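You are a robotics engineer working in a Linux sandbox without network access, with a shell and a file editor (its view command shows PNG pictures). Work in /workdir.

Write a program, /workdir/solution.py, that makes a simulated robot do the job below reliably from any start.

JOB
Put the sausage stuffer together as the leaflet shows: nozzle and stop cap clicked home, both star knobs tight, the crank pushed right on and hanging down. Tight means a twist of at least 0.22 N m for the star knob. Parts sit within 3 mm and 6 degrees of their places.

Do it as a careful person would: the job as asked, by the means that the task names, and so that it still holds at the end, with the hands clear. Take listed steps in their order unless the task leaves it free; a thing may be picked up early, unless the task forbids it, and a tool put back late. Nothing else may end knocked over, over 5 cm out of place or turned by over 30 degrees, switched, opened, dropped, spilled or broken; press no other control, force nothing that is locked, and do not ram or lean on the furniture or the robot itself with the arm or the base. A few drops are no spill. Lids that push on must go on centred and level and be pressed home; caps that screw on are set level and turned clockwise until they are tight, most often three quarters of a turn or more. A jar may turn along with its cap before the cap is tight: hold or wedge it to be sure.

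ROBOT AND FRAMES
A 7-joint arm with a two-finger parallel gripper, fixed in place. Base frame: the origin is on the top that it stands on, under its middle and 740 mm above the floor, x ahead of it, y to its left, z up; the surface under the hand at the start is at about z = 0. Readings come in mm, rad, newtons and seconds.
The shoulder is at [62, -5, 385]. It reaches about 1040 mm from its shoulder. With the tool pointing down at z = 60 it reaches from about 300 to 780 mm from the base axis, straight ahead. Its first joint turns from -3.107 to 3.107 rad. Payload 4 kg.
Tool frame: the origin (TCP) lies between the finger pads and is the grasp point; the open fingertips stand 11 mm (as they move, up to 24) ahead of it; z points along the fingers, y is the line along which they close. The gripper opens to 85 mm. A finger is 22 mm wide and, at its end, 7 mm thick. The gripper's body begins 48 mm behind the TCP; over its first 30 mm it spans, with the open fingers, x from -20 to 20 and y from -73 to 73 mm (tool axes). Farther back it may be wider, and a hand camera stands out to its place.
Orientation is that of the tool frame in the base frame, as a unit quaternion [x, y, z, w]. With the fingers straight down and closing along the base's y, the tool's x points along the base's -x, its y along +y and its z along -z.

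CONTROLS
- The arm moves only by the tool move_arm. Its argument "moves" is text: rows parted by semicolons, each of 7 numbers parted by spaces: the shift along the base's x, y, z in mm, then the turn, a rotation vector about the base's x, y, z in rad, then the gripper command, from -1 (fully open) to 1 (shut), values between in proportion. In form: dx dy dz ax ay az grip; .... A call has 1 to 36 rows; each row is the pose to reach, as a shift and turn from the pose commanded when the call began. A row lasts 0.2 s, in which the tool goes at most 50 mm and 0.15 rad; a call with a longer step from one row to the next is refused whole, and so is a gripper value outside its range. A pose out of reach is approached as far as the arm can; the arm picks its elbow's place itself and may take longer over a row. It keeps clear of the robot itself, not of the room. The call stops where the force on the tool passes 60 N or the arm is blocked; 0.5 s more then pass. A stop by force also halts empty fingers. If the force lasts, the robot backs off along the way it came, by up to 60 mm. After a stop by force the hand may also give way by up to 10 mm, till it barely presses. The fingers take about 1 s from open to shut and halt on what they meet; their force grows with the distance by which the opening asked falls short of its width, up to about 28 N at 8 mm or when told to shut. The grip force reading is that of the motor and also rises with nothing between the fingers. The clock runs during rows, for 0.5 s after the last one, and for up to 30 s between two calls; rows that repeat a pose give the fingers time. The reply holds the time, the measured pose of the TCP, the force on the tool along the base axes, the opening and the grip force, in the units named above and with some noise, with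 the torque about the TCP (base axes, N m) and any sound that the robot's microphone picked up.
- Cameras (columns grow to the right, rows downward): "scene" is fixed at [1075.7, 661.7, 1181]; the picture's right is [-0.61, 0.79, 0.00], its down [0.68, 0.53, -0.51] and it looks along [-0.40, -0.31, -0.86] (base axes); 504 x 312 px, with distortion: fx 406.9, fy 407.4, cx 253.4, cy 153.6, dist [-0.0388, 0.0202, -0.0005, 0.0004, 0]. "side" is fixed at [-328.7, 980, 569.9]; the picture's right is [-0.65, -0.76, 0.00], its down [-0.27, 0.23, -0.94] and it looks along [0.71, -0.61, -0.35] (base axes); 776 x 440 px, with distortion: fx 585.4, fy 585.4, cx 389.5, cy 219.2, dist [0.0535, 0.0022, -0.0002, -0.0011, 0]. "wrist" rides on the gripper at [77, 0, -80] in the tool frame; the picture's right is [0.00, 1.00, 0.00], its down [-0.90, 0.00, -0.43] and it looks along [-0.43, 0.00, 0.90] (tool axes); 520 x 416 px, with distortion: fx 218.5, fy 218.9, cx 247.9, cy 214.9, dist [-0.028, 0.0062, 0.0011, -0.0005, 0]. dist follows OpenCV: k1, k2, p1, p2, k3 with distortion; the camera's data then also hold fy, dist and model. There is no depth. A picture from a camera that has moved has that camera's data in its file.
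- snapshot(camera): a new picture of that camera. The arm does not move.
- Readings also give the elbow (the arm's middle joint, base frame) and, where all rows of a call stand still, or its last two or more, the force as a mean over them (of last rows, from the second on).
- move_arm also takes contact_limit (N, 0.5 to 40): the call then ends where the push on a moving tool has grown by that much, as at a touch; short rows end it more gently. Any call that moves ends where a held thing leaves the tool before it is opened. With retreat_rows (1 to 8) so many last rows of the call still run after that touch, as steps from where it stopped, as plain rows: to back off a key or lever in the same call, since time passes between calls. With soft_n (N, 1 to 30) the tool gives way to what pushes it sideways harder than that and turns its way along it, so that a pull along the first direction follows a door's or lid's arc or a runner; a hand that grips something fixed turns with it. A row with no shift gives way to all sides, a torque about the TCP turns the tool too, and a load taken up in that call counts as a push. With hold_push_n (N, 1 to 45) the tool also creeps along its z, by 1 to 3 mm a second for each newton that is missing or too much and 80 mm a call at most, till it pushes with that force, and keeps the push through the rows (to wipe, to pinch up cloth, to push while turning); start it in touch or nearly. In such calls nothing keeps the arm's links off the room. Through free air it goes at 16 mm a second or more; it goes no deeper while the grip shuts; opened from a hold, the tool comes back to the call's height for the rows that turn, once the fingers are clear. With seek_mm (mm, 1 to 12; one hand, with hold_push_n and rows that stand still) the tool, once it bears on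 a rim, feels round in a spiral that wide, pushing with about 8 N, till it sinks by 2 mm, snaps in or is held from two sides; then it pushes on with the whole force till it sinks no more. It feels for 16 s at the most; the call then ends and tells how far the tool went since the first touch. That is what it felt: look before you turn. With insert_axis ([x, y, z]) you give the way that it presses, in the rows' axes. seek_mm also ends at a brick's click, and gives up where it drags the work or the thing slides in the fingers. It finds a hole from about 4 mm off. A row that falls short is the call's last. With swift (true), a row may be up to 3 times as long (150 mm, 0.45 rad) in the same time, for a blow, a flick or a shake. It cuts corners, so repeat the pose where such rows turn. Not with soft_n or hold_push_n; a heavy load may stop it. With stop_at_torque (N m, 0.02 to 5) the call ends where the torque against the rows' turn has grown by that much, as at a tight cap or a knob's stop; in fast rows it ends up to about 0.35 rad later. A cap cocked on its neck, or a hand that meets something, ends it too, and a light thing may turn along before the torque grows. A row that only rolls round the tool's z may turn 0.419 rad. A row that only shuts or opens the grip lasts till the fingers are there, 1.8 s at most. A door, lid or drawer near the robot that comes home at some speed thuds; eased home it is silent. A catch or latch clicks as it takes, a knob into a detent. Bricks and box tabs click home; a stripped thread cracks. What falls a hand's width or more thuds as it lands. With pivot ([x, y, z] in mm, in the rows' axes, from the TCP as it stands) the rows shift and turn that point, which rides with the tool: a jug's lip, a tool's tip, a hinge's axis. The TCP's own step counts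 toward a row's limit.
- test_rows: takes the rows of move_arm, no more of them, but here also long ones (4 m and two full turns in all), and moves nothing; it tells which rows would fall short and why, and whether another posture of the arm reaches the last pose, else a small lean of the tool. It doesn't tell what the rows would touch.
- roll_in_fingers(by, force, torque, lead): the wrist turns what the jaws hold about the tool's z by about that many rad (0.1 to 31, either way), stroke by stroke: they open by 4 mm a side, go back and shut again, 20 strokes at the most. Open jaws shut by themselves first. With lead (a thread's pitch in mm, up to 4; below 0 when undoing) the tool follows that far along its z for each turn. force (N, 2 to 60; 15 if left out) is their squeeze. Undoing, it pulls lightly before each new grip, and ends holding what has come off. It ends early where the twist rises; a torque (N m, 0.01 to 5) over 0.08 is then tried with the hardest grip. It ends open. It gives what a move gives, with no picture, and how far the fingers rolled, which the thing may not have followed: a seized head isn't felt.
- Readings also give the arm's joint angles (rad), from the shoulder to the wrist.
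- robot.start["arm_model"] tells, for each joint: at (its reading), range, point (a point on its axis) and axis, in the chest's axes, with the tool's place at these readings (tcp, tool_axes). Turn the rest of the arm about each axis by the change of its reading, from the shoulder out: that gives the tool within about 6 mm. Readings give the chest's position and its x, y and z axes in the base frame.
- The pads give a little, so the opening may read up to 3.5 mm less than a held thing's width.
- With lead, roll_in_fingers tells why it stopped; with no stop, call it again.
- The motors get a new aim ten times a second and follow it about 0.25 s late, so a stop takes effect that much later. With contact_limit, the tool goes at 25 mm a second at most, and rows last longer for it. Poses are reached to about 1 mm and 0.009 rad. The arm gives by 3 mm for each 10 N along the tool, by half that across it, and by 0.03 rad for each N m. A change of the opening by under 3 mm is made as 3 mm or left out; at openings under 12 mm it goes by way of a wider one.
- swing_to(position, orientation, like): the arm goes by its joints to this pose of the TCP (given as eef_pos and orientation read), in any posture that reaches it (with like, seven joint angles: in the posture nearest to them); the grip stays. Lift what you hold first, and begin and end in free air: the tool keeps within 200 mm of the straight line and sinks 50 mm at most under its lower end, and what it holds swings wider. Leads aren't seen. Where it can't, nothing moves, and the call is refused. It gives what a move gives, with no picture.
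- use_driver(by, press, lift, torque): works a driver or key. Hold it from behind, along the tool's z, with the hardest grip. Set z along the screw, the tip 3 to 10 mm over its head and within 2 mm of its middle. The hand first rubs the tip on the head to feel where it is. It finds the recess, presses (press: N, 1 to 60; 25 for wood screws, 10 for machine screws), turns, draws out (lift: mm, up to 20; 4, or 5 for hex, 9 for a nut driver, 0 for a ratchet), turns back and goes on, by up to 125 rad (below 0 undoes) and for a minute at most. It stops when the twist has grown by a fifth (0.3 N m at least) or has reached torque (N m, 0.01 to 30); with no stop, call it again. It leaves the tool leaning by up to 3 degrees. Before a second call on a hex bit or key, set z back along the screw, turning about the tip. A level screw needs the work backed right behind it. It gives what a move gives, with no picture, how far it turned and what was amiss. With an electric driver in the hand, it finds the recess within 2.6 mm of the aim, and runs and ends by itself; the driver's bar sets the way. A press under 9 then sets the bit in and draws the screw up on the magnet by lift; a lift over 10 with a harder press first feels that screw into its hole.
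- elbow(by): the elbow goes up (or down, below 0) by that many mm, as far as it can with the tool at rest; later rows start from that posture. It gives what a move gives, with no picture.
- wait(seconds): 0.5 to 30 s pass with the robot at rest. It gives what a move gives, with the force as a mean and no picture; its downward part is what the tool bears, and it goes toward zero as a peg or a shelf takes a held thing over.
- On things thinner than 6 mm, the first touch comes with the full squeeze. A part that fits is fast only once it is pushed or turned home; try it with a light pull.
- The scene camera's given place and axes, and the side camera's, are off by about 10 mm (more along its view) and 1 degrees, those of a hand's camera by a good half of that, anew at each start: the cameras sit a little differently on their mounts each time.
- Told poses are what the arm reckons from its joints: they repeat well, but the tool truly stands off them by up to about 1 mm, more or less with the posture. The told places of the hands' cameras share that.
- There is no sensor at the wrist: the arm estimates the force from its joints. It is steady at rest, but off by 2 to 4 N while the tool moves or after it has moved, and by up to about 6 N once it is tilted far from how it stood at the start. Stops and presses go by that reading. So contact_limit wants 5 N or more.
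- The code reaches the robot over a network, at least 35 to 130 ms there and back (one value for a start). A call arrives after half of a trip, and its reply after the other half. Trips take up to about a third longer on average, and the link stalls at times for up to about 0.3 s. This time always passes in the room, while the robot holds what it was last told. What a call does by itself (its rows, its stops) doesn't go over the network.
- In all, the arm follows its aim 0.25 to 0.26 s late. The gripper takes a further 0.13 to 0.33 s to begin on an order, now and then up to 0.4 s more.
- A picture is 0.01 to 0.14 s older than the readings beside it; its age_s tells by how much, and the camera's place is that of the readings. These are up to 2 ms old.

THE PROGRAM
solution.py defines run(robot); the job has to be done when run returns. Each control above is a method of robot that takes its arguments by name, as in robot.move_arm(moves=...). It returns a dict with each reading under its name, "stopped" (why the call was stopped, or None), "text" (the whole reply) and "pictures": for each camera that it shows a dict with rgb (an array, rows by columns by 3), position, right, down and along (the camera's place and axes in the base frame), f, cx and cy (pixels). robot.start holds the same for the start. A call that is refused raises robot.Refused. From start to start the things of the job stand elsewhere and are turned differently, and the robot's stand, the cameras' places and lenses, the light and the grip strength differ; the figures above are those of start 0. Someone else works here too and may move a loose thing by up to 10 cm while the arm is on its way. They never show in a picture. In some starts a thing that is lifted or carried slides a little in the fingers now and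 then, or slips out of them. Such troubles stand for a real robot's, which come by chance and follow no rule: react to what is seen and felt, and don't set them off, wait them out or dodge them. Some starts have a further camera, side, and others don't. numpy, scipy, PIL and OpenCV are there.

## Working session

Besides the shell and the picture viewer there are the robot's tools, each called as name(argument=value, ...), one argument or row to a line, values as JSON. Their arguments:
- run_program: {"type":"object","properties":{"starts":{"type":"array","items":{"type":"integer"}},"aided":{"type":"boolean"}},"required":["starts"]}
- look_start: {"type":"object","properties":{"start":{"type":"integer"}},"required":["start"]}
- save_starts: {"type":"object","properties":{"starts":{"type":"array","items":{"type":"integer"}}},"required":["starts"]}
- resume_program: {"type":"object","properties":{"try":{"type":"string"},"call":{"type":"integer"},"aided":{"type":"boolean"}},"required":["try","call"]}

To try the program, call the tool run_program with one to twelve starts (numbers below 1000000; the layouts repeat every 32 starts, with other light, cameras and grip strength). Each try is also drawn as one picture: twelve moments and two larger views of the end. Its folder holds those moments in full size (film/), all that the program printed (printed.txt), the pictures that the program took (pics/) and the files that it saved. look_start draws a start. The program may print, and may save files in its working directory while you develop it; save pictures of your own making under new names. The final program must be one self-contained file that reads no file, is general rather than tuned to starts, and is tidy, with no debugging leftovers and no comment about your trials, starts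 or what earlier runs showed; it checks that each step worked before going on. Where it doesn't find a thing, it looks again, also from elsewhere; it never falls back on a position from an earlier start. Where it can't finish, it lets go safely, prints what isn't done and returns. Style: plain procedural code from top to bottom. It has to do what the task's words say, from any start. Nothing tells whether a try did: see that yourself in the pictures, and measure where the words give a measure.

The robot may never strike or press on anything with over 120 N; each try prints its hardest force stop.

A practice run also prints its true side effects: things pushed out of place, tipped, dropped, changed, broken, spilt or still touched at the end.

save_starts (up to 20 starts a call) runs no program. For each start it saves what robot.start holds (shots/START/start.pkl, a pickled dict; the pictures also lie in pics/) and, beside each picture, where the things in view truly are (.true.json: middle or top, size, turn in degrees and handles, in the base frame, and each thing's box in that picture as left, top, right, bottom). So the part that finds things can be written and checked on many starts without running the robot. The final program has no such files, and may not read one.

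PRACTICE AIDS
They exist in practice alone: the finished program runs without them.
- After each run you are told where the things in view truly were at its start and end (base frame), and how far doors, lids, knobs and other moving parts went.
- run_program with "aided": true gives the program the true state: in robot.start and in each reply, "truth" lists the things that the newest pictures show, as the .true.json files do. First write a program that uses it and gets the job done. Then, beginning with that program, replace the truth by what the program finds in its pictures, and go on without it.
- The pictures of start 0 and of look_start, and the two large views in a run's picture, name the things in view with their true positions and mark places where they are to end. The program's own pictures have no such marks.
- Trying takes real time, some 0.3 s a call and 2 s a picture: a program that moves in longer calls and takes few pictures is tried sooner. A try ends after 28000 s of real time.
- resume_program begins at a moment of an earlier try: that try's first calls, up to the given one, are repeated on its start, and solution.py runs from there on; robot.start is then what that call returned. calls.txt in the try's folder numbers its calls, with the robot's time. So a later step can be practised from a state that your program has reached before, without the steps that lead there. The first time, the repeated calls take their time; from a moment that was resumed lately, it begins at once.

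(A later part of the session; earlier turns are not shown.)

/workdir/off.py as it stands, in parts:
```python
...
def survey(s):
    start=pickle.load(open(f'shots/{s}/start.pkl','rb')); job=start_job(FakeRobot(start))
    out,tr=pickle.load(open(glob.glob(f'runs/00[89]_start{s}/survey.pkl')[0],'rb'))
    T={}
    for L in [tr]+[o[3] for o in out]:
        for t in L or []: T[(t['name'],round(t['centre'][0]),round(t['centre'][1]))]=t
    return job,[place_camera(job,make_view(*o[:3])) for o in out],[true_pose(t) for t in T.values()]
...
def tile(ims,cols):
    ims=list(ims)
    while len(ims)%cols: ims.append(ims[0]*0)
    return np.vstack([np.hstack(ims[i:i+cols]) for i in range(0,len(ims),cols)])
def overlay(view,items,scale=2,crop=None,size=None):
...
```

```bash
cd /workdir && ls && wc -l src/*.py && cat src/a_geom.py src/b_models.py
```

```text
cam0.py
ex.py
fit14.pkl
fit14b.pkl
geom_old.py
he14.npy
kin0.py
lib0.py
montage.py
off.py
pics
runs
shapefit.py
shots
show.py
solution.py
src
start0
t1.py
tri.py
v
vis0.py
  116 src/a_geom.py
   58 src/b_models.py
  139 src/c_arm.py
  150 src/d_see.py
  463 total
import cv2
import numpy as np
from scipy import ndimage
from scipy.spatial.transform import Rotation

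# ---------------------------------------------------------------------------
# Poses (4 x 4 matrices, mm and rad)
# ---------------------------------------------------------------------------

X, Y, Z = np.eye(3)
SAME = np.eye(4)
inv = np.linalg.inv
norm = np.linalg.norm


def unit(v):
    return v / np.maximum(norm(v, axis=-1, keepdims=True), 1e-9)


def pose(place, axes):
    T = np.eye(4)
    T[:3, :3], T[:3, 3] = axes, place
    return T


def shift(x, y, z):
    return pose([x, y, z], np.eye(3))


def turn(vector):
    return pose([0, 0, 0], Rotation.from_rotvec(vector).as_matrix())


def twist(six):
    """The pose made of a shift (first three numbers) and a rotation vector."""
    return pose(six[:3], Rotation.from_rotvec(six[3:]).as_matrix())


def standing(x, y, yaw):
    return shift(x, y, 0) @ turn(yaw * Z)


def apply(T, points):
    return points @ T[:3, :3].T + T[:3, 3]


def step_between(A, B):
    """Shift and turn from pose A to pose B, in base axes."""
    return np.r_[B[:3, 3] - A[:3, 3], Rotation.from_matrix(B[:3, :3] @ A[:3, :3].T).as_rotvec()]


def angle_between(a, b):
    return np.arctan2(norm(np.cross(a, b)), a @ b)


# ---------------------------------------------------------------------------
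# Shapes: stacks of rings, from which outlines are worked out for any view
# ---------------------------------------------------------------------------

def circle(radius, x=0, y=0, n=24):
    a = np.arange(n) * 2 * np.pi / n
    return np.c_[x + radius * np.cos(a), y + radius * np.sin(a)]


def rectangle(x0, x1, y0, y1, corner=0):
    if not corner:
        return np.array([[x1, y1], [x0, y1], [x0, y0], [x1, y0]], float)
    arcs = circle(corner, n=16)
    middles = rectangle(x0 + corner, x1 - corner, y0 + corner, y1 - corner)
    return np.array([middles[k] + arcs[(4 * k + j) % 16] for k in range(4) for j in range(5)])


def rings(outline, levels, place=SAME):
    """The outline scaled about its middle and raised, once for each (scale, z)."""
    middle = outline.mean(0)
    return apply(place, np.array([np.c_[middle + s * (outline - middle), np.full(len(outline), z)]
                                  for s, z in levels]))


def lathe(profile, place=SAME, n=24):
    return rings(circle(1, n=n), profile, place)


def prism(outline, z0, z1, place=SAME):
    return rings(outline, [(0, z0), (1, z0), (1, z1), (0, z1)], place)


def patch(outline, z, place=SAME):
    return rings(outline, [(1, z), (0, z)], place)


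def make_shape(*pieces):
    """From (colour, rings) pieces: points along every edge with the normals on both sides, and triangles."""
    edges, triangles, colours = [], [], []
    for colour, V in pieces:
        W = np.roll(V, -1, 1)
        normal = unit(np.cross(W[1:] - V[:-1], V[1:] - W[:-1]))
        padded = np.concatenate([normal[:1], normal, normal[-1:]])
        rim = np.zeros(V.shape[:2] + (1,))
        rim[[0, -1]] = 1
        edges.append(np.concatenate([V, W, padded[:-1], padded[1:], rim], 2).reshape(-1, 13))
        edges.append(np.concatenate([V[:-1], V[1:], normal, np.roll(normal, 1, 1), 0 * rim[1:]], 2).reshape(-1, 13))
        triangles.append(np.stack([V[:-1], W[:-1], W[1:]], 2).reshape(-1, 3, 3))
        triangles.append(np.stack([V[:-1], W[1:], V[1:]], 2).reshape(-1, 3, 3))
        colours += [colour] * (2 * len(triangles[-1]))
    E, triangles = np.concatenate(edges), np.concatenate(triangles)
    length = norm(E[:, 3:6] - E[:, :3], axis=1)
    bend = np.sum(E[:, 6:9] * E[:, 9:12], 1)
    count = np.ceil(length / 2.137).astype(int) * ((length > 0.01) & ((bend < 0.99999) | (E[:, 12] > 0)))
    index = np.repeat(np.arange(len(E)), count)
    share = (np.arange(len(index)) - (np.cumsum(count) - count)[index] + 0.5) / count[index]
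    span = (E[:, 3:6] - E[:, :3])[index]
    area = norm(np.cross(triangles[:, 1] - triangles[:, 0], triangles[:, 2] - triangles[:, 0]), axis=1)
    return {"points": E[index, :3] + span * share[:, None], "spans": span / count[index, None],
            "sides": E[index, 6:12].reshape(-1, 2, 3), "sharp": ((bend < 0.6) | (E[:, 12] > 0))[index],
            "triangles": triangles[area > 0.01], "colours": np.array(colours)[area > 0.01]}


# ---------------------------------------------------------------------------
# The things of the job, each in its own frame (z up as it stands on the bench)
# ---------------------------------------------------------------------------

FORWARD = turn(np.pi / 2 * X)       # lays a shape's z axis along -y, the stuffer's front
STAR = circle(1) * np.tile([16.3, 17.6, 18.8, 17.6], 6)[:, None]
SHAFT = shift(11.9, 0, 27.5) @ FORWARD
LEANING = shift(0, 0, 5) @ turn(np.radians(60) * X)

SHAPES = {
    "base": make_shape(
        ("pale", prism(rectangle(-94.6, 94.6, -89.8, 59.4, 11.8), 0, 5.2)),
        ("pale", lathe([(45.8, 5.2), (45.8, 52.2), (50.1, 52.2), (50.1, 61.7), (45.6, 61.7), (43.6, 52), (0, 52)], n=48)),
        ("dark", patch(circle(10.6), 52.1)),
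        ("pale", rings(rectangle(-19.8, 19.8, -82, -40), [(1, 5.2), (1, 47.3), (0, 47.3)])),
        ("any", patch(circle(3, 11.8, -69.9), 47.4)),
        ("any", patch(circle(11.9, 0, 26.5), 82.1, FORWARD)),
        *[("any", lathe([(7.8, 5.2), (7.8, 137.6), (3.8, 137.6), (3.8, 173), (0, 173)], shift(x, 0, 0)))
          for x in (-66.1, 66.1)]),
    "nozzle": make_shape(
        ("pale", lathe([(0, -26), (9.1, -26), (10.3, -24.4), (10.3, -18), (8.5, -18), (8.5, -8.3), (10.3, -8.3), (10.3, 0),
                        (18.1, 0), (18.1, 4.2), (13.7, 4.2), (10.6, 25.3), (8.6, 95), (0, 95)]))),
    "pin": make_shape(
        ("any", lathe([(0, -34), (1.1, -34), (2.1, -32), (2.1, 0)], n=12)),
        ("red", lathe([(0, 0), (6.3, 0), (7.3, 2.8), (7.3, 15.6), (4.9, 19), (0, 19)]))),
    "barrel": make_shape(
        ("any", lathe([(41.3, 99.8), (40, 96), (40, 0), (43, 0), (43, 96.3), (46.1, 96.3), (46.1, 99.8)], n=48)),
        ("pale", lathe([(46.1, 99.8), (41.3, 99.8)], n=48))),
    "piston": make_shape(
        ("pale", lathe([(0, 0), (38.6, 0), (38.6, 19.8), (12.9, 19.8), (12.9, 25.5), (6.8, 25.5)], n=40)),
        ("any", lathe([(6.8, 25.5), (6.8, 166.4), (3.9, 166.4), (3.9, 177.5), (0, 177.5)], n=16))),
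    "bridge": make_shape(
        ("red", prism(rectangle(-80, 80, -16, 16, 6.2), 0, 7.7)),
        ("red", rings(rectangle(-20, 24, -16, 16, 5.4), [(1, 7.7), (1, 43.8), (0, 43.8)])),
        ("any", patch(circle(7.4), 43.9)),
        *[("any", patch(circle(4.4, x), 7.8)) for x in (-66.1, 66.1)],
        ("pale", lathe([(8.5, 16), (8.5, 49.1), (0, 49.1)], SHAFT)),
        ("any", rings(rectangle(-4.6, 4.6, -4.6, 4.6), [(1, 49.1), (1, 69.6), (0, 69.6)], SHAFT))),
    "knob": make_shape(
        ("dark", lathe([(0, 0), (10.9, 0), (10.9, 18.1)])),
        ("dark", prism(STAR, 18.1, 28))),
    "cap": make_shape(
        ("dark", lathe([(0, 0), (11, 0), (11, 10.4), (13.1, 15.8), (12.5, 22.4), (6.7, 28), (0, 28)]))),
    "crank": make_shape(
        ("pale", prism(rectangle(-11.1, 11.1, -11.1, 11.1, 4.6), 0, 18)),
        ("any", patch(rectangle(-5.1, 5.1, -5.1, 5.1), 18.1)),
        ("pale", prism(rectangle(-8.6, 8.6, -75.5, -10), 0, 5.8)),
        ("brown", lathe([(7.7, 5.8), (10.9, 29.8), (11, 51.7), (7, 58), (0, 58)], shift(0, -65, 0)))),
    "block": make_shape(
        ("wood", prism(rectangle(-25, 25, -25, 25), 0, 40))),
    "rest": make_shape(
        ("wood", prism(rectangle(-20, 20, -50, 50), 0, 5)),
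        *[("wood", prism(rectangle(x - 5, x + 5, y - 4, y + 4), 5, 26)) for x in (-18, 18) for y in (-33, 41)]),
    "leaflet": make_shape(
        ("pale", prism(rectangle(-210, 210, 0, 300), -2, 0, LEANING))),
}
```

```bash
cd /workdir && cat src/c_arm.py src/d_see.py off.py ex.py
```

```text
# ---------------------------------------------------------------------------
# The arm. The dict "job" holds the robot and all that is known of the room.
# ---------------------------------------------------------------------------

DOWN = turn(np.pi * X)
CAMERA = shift(77, 0, -80) @ turn(-0.444 * Y) @ turn(np.pi / 2 * Z)     # in the tool's frame


class Trouble(Exception):
    """A step did not go as planned."""


def read(job, reply):
    job["reply"] = reply
    job["tool"] = pose(reply["eef_pos"], Rotation.from_quat(reply["orientation"]).as_matrix())
    job["opening"] = reply["gripper_width"]
    job["force"] = np.array(reply["wrist_force"], float)
    return reply


def settle(job, seconds=0.5):
    return read(job, job["robot"].wait(seconds=seconds))


def rows_text(job, poses):
    rows, last = [], np.zeros(3)
    for T in poses:
        step = step_between(job["aim"], T)
        other = step[3:] - 2 * np.pi * unit(step[3:])
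        last = min(step[3:], other, key=lambda v: norm(v - last))
        rows.append(" ".join("%.4f" % v for v in (*step[:3], *last, job["grip"])))
    return "; ".join(rows)


def subdivide(poses, mm, rad):
    """The poses after the first one, with others between so that no step is longer than given."""
    fine = []
    for A, B in zip(poses, poses[1:]):
        step = step_between(A, B)
        n = int(np.ceil(max(norm(step[:3]) / mm, norm(step[3:]) / rad, 0.5)))
        for k in range(1, n + 1):
            fine.append(pose(A[:3, 3] + step[:3] * k / n, turn(step[3:] * k / n)[:3, :3] @ A[:3, :3]))
    return fine


def move(job, *poses, mm=40, rad=0.12, **options):
    """Go through the poses. Returns False if something stopped the arm on its way."""
    fine = subdivide([job["aim"], *poses], mm, rad)
    for i in range(0, len(fine), 24):
        reply = read(job, job["robot"].move_arm(moves=rows_text(job, fine[i:i + 24]), **options))
        if reply["stopped"] or "out of reach" in reply["text"]:
            job["aim"] = job["tool"]
            return False
        job["aim"] = fine[i:i + 24][-1]
    return True


def set_opening(job, width):
    job["grip"] = float(np.clip(1 - width / 42.5, -1, 1))
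    move(job, job["aim"])
    settle(job)


def polar(job, T):
    """A tool pose as the wrist's bearing and radius, the TCP's height, the tool's lean (2) and its roll."""
    x, y, _ = T[:3, 3] - job["hand length"] * T[:3, 2] - job["shoulder"]
    bearing = np.arctan2(y, x)
    local = turn(-bearing * Z) @ T
    lean = unit(np.cross(-Z, local[:3, 2])) * angle_between(-Z, local[:3, 2])
    side = (turn(-lean) @ local)[:3, 0]
    return np.array([bearing, np.hypot(x, y), T[2, 3], lean[0], lean[1], np.arctan2(side[1], side[0])])


def from_polar(job, bearing, radius, height, lean_x, lean_y, roll):
    R = (turn(bearing * Z) @ turn([lean_x, lean_y, 0]) @ turn(roll * Z) @ DOWN)[:3, :3]
    x, y, _ = job["shoulder"] + radius * np.array([np.cos(bearing), np.sin(bearing), 0]) + job["hand length"] * R[:, 2]
    return pose([x, y, height], R)


def posture(job, T):
    """Joint angles for a tool pose with the elbow up, and how far (rad) they stay from their limits."""
    upper, fore = job["upper arm"], job["forearm"]
    wrist = T[:3, 3] - job["hand length"] * T[:3, 2] - job["shoulder"]
    bend = (wrist @ wrist - upper ** 2 - fore ** 2) / (2 * upper * fore)
    q4 = np.arccos(np.clip(bend, -1, 1))
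    q1 = np.arctan2(wrist[1], wrist[0])
    q2 = angle_between(Z, wrist) - np.arctan2(fore * np.sin(q4), upper + fore * np.cos(q4))
    M = turn(-(q2 + q4) * Y) @ turn(-q1 * Z) @ T @ turn(np.pi * Z)
    q5, q6, q7 = -np.arctan2(M[1, 2], M[0, 2]), angle_between(Z, M[:3, 2]), -np.arctan2(M[2, 1], -M[2, 0])
    if abs(q5) > np.pi / 2 + q6 / 2:
        q5, q6, q7 = q5 - np.pi * np.sign(q5), -q6, q7 - np.pi * np.sign(q7)
    joints = np.array([q1, q2, 0, q4, q5, q6, q7])
    return joints, min(np.min(joints - job["limits"][:, 0]), np.min(job["limits"][:, 1] - joints), q4 - 0.25)


def swing(job, T):
    """Go to a pose high above the bench by the joints, into the elbow-up posture."""
    try:
        reply = read(job, job["robot"].swing_to(position=T[:3, 3].tolist(), like=posture(job, T)[0].tolist(),
                                                orientation=Rotation.from_matrix(T[:3, :3]).as_quat().tolist()))
    except job["robot"].Refused:
        return False
    job["aim"] = job["tool"] if reply["stopped"] else T
    return not reply["stopped"]


def fingertip(opening):
    """How far the fingertips stand ahead of the TCP."""
    return 11 + 57.15 * (np.sqrt(1 - ((opening - 10) / 114.3) ** 2) - 0.755)


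def hand_boxes(opening):
    """The hand as boxes (low corner, high corner) in the tool's frame: the fingers first."""
    h, tip = opening / 2, fingertip(opening)
    finger = [[(-11, h, tip - 38), (11, h + 7, tip)],
              [(-11, h, tip - 42), (11, h + 13, tip - 7)],
              [(-14, h, tip - 58), (14, h + 31, tip - 40)],
              [(-20, h / 2, tip - 75), (20, min(h + 46, 73), tip - 54)],
              [(-20, h / 4, -95), (20, 62 + h / 4, tip - 70)]]
    mirrored = np.sort(np.array(finger) * [1, -1, 1], 1)
    body = [[(-20, -42, -100), (20, 42, -48)], [(-37, -37, -310), (37, 37, -98)],
            [(-55, -18, -121), (-30, 18, -80)], [(36, -22, -127), (97, 22, -76)],
            [(30, -47, -165), (78, 47, -137)], [(-50, -50, -360), (50, 50, -255)]]
    return np.concatenate([finger, mirrored, body])


def start_job(robot):
    model, chest = robot.start["arm_model"], np.array(robot.start["chest position"], float)
    joint = np.array(model["point"])
    job = {"robot": robot, "limits": np.array(model["range"]),
           "shoulder": chest + [joint[0, 0], joint[0, 1], joint[1, 2]],
           "upper arm": norm(joint[3] - joint[1]), "forearm": norm(joint[5] - joint[3]),
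           "hand length": norm(model["tcp"] - joint[5]),
           "mount": SAME, "bench": 0.0, "things": {}, "held": None, "done": []}
    read(job, robot.start)
    job["aim"], job["grip"] = job["tool"], -1.0
    return job


# ---------------------------------------------------------------------------
# Pictures, and fitting a shape's outline to the edges in them
# ---------------------------------------------------------------------------

def make_view(picture, tool=None, opening=0):
    axes = Rotation.from_matrix(np.column_stack([picture["right"], picture["down"], picture["along"]])).as_matrix()
    view = {"image": picture["rgb"].astype(np.float32), "told": pose(picture["position"], axes), "tool": tool,
            "lens": [picture["f"], picture.get("fy", picture["f"]), picture["cx"], picture["cy"],
                     *picture.get("dist", [0] * 5)], "opening": opening}
    return view


def place_camera(job, view):
    """Give a view its calibrated camera pose and the mask of what the hand hides."""
    hand = np.zeros(view["image"].shape[:2], np.uint8)
    view["camera"] = view["told"]
    if view["tool"] is not None:
        view["camera"] = view["told"] @ job["mount"]
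        lattice = np.stack(np.meshgrid(*[np.linspace(0, 1, 5)] * 3), -1).reshape(-1, 3)
        for low, high in hand_boxes(view["opening"])[:11]:
            P = apply(inv(view["camera"]) @ view["tool"], low + lattice * (high - low))
            cv2.fillConvexPoly(hand, cv2.convexHull(project(view, P[P[:, 2] > 10]).round().astype(np.int32)), 1)
        hand = cv2.dilate(hand, np.ones((5, 5), np.uint8))
    view["hand"] = hand > 0
    return view


def take_picture(job):
    settle(job)
    picture = job["robot"].snapshot(camera="wrist")["pictures"]["wrist"]
    return place_camera(job, make_view(picture, job["tool"], job["opening"]))


def project(view, P):
    """Pixels of points given in the camera's frame."""
    fx, fy, cx, cy, k1, k2, p1, p2, k3 = view["lens"]
    depth = np.maximum(P[..., 2], 1)
    x, y = np.clip(P[..., 0] / depth, -2.5, 2.5), np.clip(P[..., 1] / depth, -2.5, 2.5)
    r2 = x * x + y * y
    k = 1 + r2 * (k1 + r2 * (k2 + r2 * k3))
    return np.stack([cx + fx * (x * k + 2 * p1 * x * y + p2 * (r2 + 2 * x * x)),
                     cy + fy * (y * k + 2 * p2 * x * y + p1 * (r2 + 2 * y * y))], -1)


def hidden(P, triangles):
    """Which points lie behind any of the triangles (all in the camera's frame)."""
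    a, b, c = triangles.transpose(1, 0, 2)
    normal = np.cross(b - a, c - a)
    front = np.sum(normal * a, 1) < 0
    a, b, c, normal = a[front], b[front], c[front], normal[front]
    near = P - 1.5 * unit(P)
    inside = near @ normal.T < np.sum(normal * a, 1)
    for u, v in ((a, b), (b, c), (c, a)):
        inside &= P @ np.cross(u, v).T <= 0
    return inside.any(1)


def outline_points(shape, T, view, cover):
    """Indices of the shape's edge points that show in a view; T is its pose in the camera's frame."""
    sight = unit(inv(T)[:3, 3] - shape["points"])
    facing = np.einsum("nki,ni->nk", shape["sides"], sight)
    low, high = facing.min(1), facing.max(1)
    index = np.flatnonzero((low <= 0) & (high > 0) | shape["sharp"] & (low > 0.12))
    P = apply(T, shape["points"][index])
    uv = project(view, P)
    h, w = view["image"].shape[:2]
    keep = (P[:, 2] > 20) & (uv.min(1) > 4) & (uv[:, 0] < w - 5) & (uv[:, 1] < h - 5)
    index, P, uv = index[keep], P[keep], uv[keep].round().astype(int)
    keep = ~view["hand"][uv[:, 1], uv[:, 0]]
    index, P = index[keep], P[keep]
    return index[~hidden(P, np.concatenate([apply(T, shape["triangles"]), cover]))]


def find_edges(shape, T, view, index, reach):
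    """For each outline point: its normal in the picture, and the strongest edges across it."""
    P = apply(T, shape["points"][index])
    uv = project(view, P)
    along = project(view, P + shape["spans"][index] @ T[:3, :3].T) - uv
    length, along = norm(along, axis=1), unit(along)
    across = along[:, ::-1] * [1, -1]
    offsets = np.arange(-reach - 1.5, reach + 1.6, 0.5)
    grid = uv[:, None] + offsets[:, None] * across[:, None]
    profile = sum(cv2.remap(view["image"], (grid + k * along[:, None]).astype(np.float32), None,
                            cv2.INTER_CUBIC, borderMode=cv2.BORDER_REPLICATE) for k in (-1, 0, 1)) / 3
    slope = norm(profile[:, 3:] - profile[:, :-3], axis=2) / 1.5
    left, mid, right = slope[:, :-2], slope[:, 1:-1], slope[:, 2:]
    strength = np.where((mid > left) & (mid >= right) & (mid > np.maximum(5, 0.15 * slope.max(1, keepdims=True))), mid, 0)
    where = offsets[1:-4] + 0.75 + 0.25 * (left - right) / np.minimum(left - 2 * mid + right, -1e-6)
    best = np.argsort(-strength, 1)[:, :4]
    return {"across": across, "length": np.minimum(length, 3),
            "at": np.take_along_axis(where, best, 1) + np.sum(uv * across, 1)[:, None],
            "strength": np.take_along_axis(strength, best, 1)}


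def weigh(found, position, spread):
    """Distance of each outline point from the edge that suits it best, and the weight that it gets."""
    gap = position[:, None] - found["at"]
    weight = found["strength"] / (found["strength"] + 20) / (1 + (gap / spread) ** 2) ** 2
    best = weight.argmax(1)[:, None]
    return np.take_along_axis(gap, best, 1)[:, 0], np.take_along_axis(weight, best, 1)[:, 0] * found["length"]


def covering(view, others):
    """Triangles, in the camera's frame, of the (shape, pose) pairs that may hide something."""
    return np.concatenate([np.zeros((0, 3, 3))] + [apply(inv(view["camera"]) @ T, shape["triangles"])
                                                   for shape, T in others])


def fit_outline(shape, views, seen_as, leeway, reaches=(5, 3, 2), others=(), start=None):
    """Adjust the numbers x until the shape, at pose seen_as(x, view) before each camera, lies on the edges.

    leeway is how far each number is expected to stray from zero. Returns x and the share of the outline
    that is borne out by edges."""
    leeway = np.array(leeway, float)
    x = np.zeros(len(leeway)) if start is None else np.array(start, float)
    covers = [covering(view, others) for view in views]
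    support = 0
    for reach in reaches:
        terms = []
        for view, cover in zip(views, covers):
            T = seen_as(x, view)
            index = outline_points(shape, T, view, cover)
            if len(index) < 8:
                continue
            found = find_edges(shape, T, view, index, reach)
            at = np.array([np.sum(project(view, apply(seen_as(y, view), shape["points"][index])) * found["across"], 1)
                           for y in (x, *(x + 1e-4 * np.eye(len(x))))])
            terms.append({**found, "position": at[0], "slope": (at[1:] - at[0]).T / 1e-4})
        if not terms:
            return x, 0
        found = {key: np.concatenate([term[key] for term in terms]) for key in terms[0]}
        J, step = found["slope"], np.zeros(len(x))
        for spread in np.geomspace(reach / 1.5, reach / 3.5, 6):
            gap, weight = weigh(found, found["position"] + J @ step, spread)
            step -= np.linalg.solve(J.T @ (J * weight[:, None]) + np.diag(leeway ** -2),
                                    J.T @ (weight * gap) + (x + step) / leeway ** 2)
        x = x + step
        support = weigh(found, found["position"] + J @ step, 1.2)[1].sum() / found["length"].sum()
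    return x, support


def fit_pose(name, T, views, leeway, frame=None, **options):
    """Refine a thing's pose. leeway: expected errors along and about the axes of frame (default: upright at T)."""
    frame = shift(*T[:3, 3]) if frame is None else frame
    local = inv(frame) @ T
    x, support = fit_outline(SHAPES[name], views, lambda x, view: inv(view["camera"]) @ frame @ twist(x) @ local,
                             leeway, **options)
    return frame @ twist(x) @ local, support
import pickle,glob,sys,json,os,time
exec(''.join(open(f).read() for f in sorted(glob.glob('src/*.py'))))
NAMES={'locking pin':'pin','stuffer barrel':'barrel','stuffer piston':'piston','gearbox bridge':'bridge','stuffer crank':'crank','stuffer nozzle':'nozzle','star knob':'knob','round stop cap':'cap','nozzle rest':'rest','pin block':'block','leaflet':'leaflet'}
def true_pose(t):
    n=NAMES[t['name']]; T=standing(*t['centre'][:2],np.radians(t['yaw']))
    return n,T@{'bridge':shift(0,27,0),'crank':shift(0,32.4,0),'nozzle':shift(0,34.5,26)@FORWARD,'pin':shift(0,-7.5,7.4)@FORWARD,'leaflet':shift(0,-96,0),'rest':turn(np.pi/2*Z)}.get(n,SAME)
class FakeRobot:
    def __init__(s,start): s.start=start
def survey(s):
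    start=pickle.load(open(f'shots/{s}/start.pkl','rb')); job=start_job(FakeRobot(start))
    out,tr=pickle.load(open(glob.glob(f'runs/00[89]_start{s}/survey.pkl')[0],'rb'))
    T={}
    for L in [tr]+[o[3] for o in out]:
        for t in L or []: T[(t['name'],round(t['centre'][0]),round(t['centre'][1]))]=t
    return job,[place_camera(job,make_view(*o[:3])) for o in out],[true_pose(t) for t in T.values()]
SEEN=[0,1,2,3,4,5,6,7,8,9,10,11,13,15]
def tile(ims,cols):
    ims=list(ims)
    while len(ims)%cols: ims.append(ims[0]*0)
    return np.vstack([np.hstack(ims[i:i+cols]) for i in range(0,len(ims),cols)])
def overlay(view,items,scale=2,crop=None,size=None):
    uvs=[]
    for n,T in items:
        Tc=inv(view['camera'])@T; idx=outline_points(SHAPES[n],Tc,view,np.zeros((0,3,3))); uvs.append(project(view,apply(Tc,SHAPES[n]['points'][idx])))
    h,w=view['image'].shape[:2]; o=np.zeros(2); W,H=int(w*scale),int(h*scale)
    if crop is not None: o=np.array(crop[:2],float); W,H=int(crop[2]*scale),int(crop[3]*scale)
    if size is not None and len(uvs[0]):
        lo,hi=uvs[0].min(0)-12,uvs[0].max(0)+12; scale=size/(hi-lo).max(); o=(lo+hi)/2-size/2/scale; W=H=size
    elif size is not None: W=H=size; scale=size/520
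    im=view['image'][:,:,::-1].copy(); im[view['hand']]+=[0,0,25]
    im=cv2.warpAffine(im,np.array([[scale,0,-o[0]*scale],[0,scale,-o[1]*scale]]),(W,H),flags=cv2.INTER_CUBIC).clip(0,255).astype(np.uint8)
    for k,uv in enumerate(uvs):
        for u in (uv-o)*scale: cv2.circle(im,(int(u[0]*16),int(u[1]*16)),8,[(0,255,0),(0,255,255),(255,0,255)][min(k,2)],-1,cv2.LINE_AA,4)
    return im

import pickle
def viewpoint(job, target, distance, lean, roll):
    bearing=np.arctan2(*(target-job['shoulder'])[1::-1])
    R=turn(bearing*Z)@turn([*lean,0])@turn(roll*Z)@DOWN
    sight=R[:3,:3]@CAMERA[:3,:3]@unit(np.array([0,-0.15,1]))
    return pose(target-distance*sight-R[:3,:3]@CAMERA[:3,3],R[:3,:3])
def grab(job,out):
    settle(job); r=job['robot'].snapshot(camera='wrist')
    out.append((r['pictures']['wrist'],job['tool'],job['opening'],r.get('truth')))
def run(robot):
    job=start_job(robot); out=[]
    B=[(525,251),(468,-208),(518,-108),(467,-242),(488,186),(478,180),(412,-214),(337,-182),(496,-218),(547,-175),(539,-178),(517,-203),(408,-230),(522,-235),(434,-210),(504,-248)]
    E=[(462,285),(480,58),(479,143),(533,-102),(553,-95),(523,147),(541,-55),(130,-440),(323,-272),(479,-214),(431,-159),(404,-217),(61,-455),(524,-141),(487,-39),(465,-279)]
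    k=np.argmin(norm(np.array(E)-job['tool'][:2,3],axis=1))
    base=standing(*B[k],np.radians({0:180,4:45,5:180,11:135}.get(k,0)))
    move(job,shift(0,0,max(0,380-job['aim'][2,3]))@job['aim'])
    def go(T):
        a,b=polar(job,job['aim']),polar(job,T)
        ok=move(job,*[from_polar(job,*(a+(b-a)*t)) for t in np.linspace(0,1,9)[1:]])
        q=job['reply']['joint angles']
        (ok or print('not ok')); grab(job,out)
    def look(t,d,roll):
        for l in (0,-.2,-.4,-.6,-.8):
            T=viewpoint(job,t,d,(0,l),roll)
            if 280<polar(job,T)[1]<520: break
        return T
    T=look(apply(base,np.array([0,-30,0.])),480,0); swing(job,T) or print('no swing'); grab(job,out)
    for x in (-330,330): go(look(apply(base,np.array([x,-60,0.])),430,0))
    for lean,roll in (((0,-.4),-2.5),((.35,0),-1.4),((0,0.15),0),((-.35,0),1.4),((0,-.1),2.5)):
        go(viewpoint(job,np.array([*B[k],60.]),340,lean,roll))
    pickle.dump((out,robot.start.get('truth')),open('survey.pkl','wb'))
```

View /workdir/start0/pics/000_side.png

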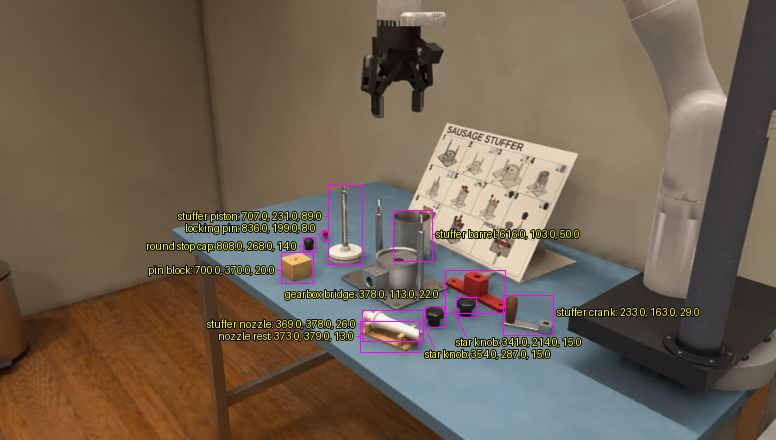

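```bash
cd /workdir && ls v | head -80; ls runs; ls shots/3 shots/3/pics; cat shots/3/pics/000_scene.true.json | head -c 2500; cat > t2.py <<'E'
from off import *
ims=[]
for s in (3,4,9):
    job,views,T=survey(s)
    for v in views[:3]: ims.append(overlay(v,[],scale=1))
cv2.imwrite('v/a.png',tile(ims,3))
E
python3 t2.py
```

```text
a.png
b.png
fit_barrel.pkl
fit_base.pkl
fit_block.pkl
fit_bridge.pkl
fit_cap.pkl
fit_crank.pkl
fit_knob.pkl
fit_nozzle.pkl
fit_pin.pkl
fit_piston.pkl
leaf.png
leaf_-70.png
leaf_0.png
leaf_75.png
m_scene.png
m_wrist.png
s2_scene.png
s2_side.png
s2_wrist.png
002_start1
003_start2
004_start2
005_start14
006_start12
007_start0
008_start0
008_start11
009_start1
009_start10
009_start13
009_start15
009_start2
009_start3
009_start4
009_start5
009_start6
009_start7
009_start8
009_start9
shots/3:
pics
start.pkl

shots/3/pics:
000_scene.json
000_scene.png
000_scene.true.json
000_side.json
000_side.png
000_side.true.json
000_wrist.json
000_wrist.png
000_wrist.true.json
{"time_s": 0.0, "things": [{"name": "locking pin", "centre": [205.0, -220.0, 8.0], "size": [15.0, 15.0, 53.0], "yaw": 35.0, "tilt": 90, "foot_top_z": [0.0, 15.0], "box": [252, 128, 263, 135]}, {"name": "stuffer barrel", "centre": [118.0, -359.0, 50.0], "size": [92.0, 92.0, 100.0], "yaw": 24.0, "tilt": 0, "foot_top_z": [0.0, 100.0], "box": [206, 93, 231, 128]}, {"name": "stuffer piston", "centre": [371.0, -120.0, 89.0], "size": [79.0, 79.0, 178.0], "yaw": -140.0, "tilt": 0, "foot_top_z": [0.0, 178.0], "handles": [[371.0, -120.0, 130.0]], "box": [281, 110, 305, 165]}, {"name": "gearbox bridge", "centre": [566.0, -117.0, 22.0], "size": [160.0, 86.0, 44.0], "yaw": -17.0, "tilt": 0, "foot_top_z": [0.0, 44.0], "box": [292, 180, 324, 223]}, {"name": "stuffer crank", "centre": [797.0, -317.0, 29.0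], "size": [22.0, 87.0, 58.0], "yaw": -170.0, "tilt": 0, "foot_top_z": [0.0, 58.0], "box": [223, 255, 263, 284]}, {"name": "stuffer nozzle", "centre": [660.0, -305.0, 26.0], "size": [36.0, 36.0, 121.0], "yaw": 98.0, "tilt": 90, "foot_top_z": [5.0, 47.0], "box": [234, 203, 253, 243]}, {"name": "star knob", "centre": [596.0, -226.0, 15.0], "size": [38.0, 38.0, 30.0], "yaw": 136.0, "tilt": 0, "foot_top_z": [0.0, 30.0], "box": [264, 198, 277, 213]}, {"name": "star knob", "centre": [788.0, -133.0, 15.0], "size": [38.0, 38.0, 30.0], "yaw": 17.0, "tilt": 0, "foot_top_z": [0.0, 30.0], "box": [315, 252, 330, 270]}, {"name": "round stop cap", "centre": [317.0, -293.0, 14.0], "size": [27.0, 27.0, 28.0], "yaw": -147.0, "tilt": 0, "foot_top_z": [0.0, 28.0], "box": [236, 144, 244, 154]}, {"name": "leaflet", "centre": [548.0, 89.0, 133.0], "size": [420.0, 193.0, 265.0], "yaw": 8.0, "tilt": 0, "foot_top_z": [0.0, 265.0], "box": [317, 76, 478, 255]}, {"name": "nozzle rest", "centre": [657.0, -305.0, 13.0], "size": [100.0, 48.0, 26.0], "yaw": 8.0, "tilt": 0, "foot_top_z": [0.0, 26.0], "box": [231, 209, 257, 245]}]}
```

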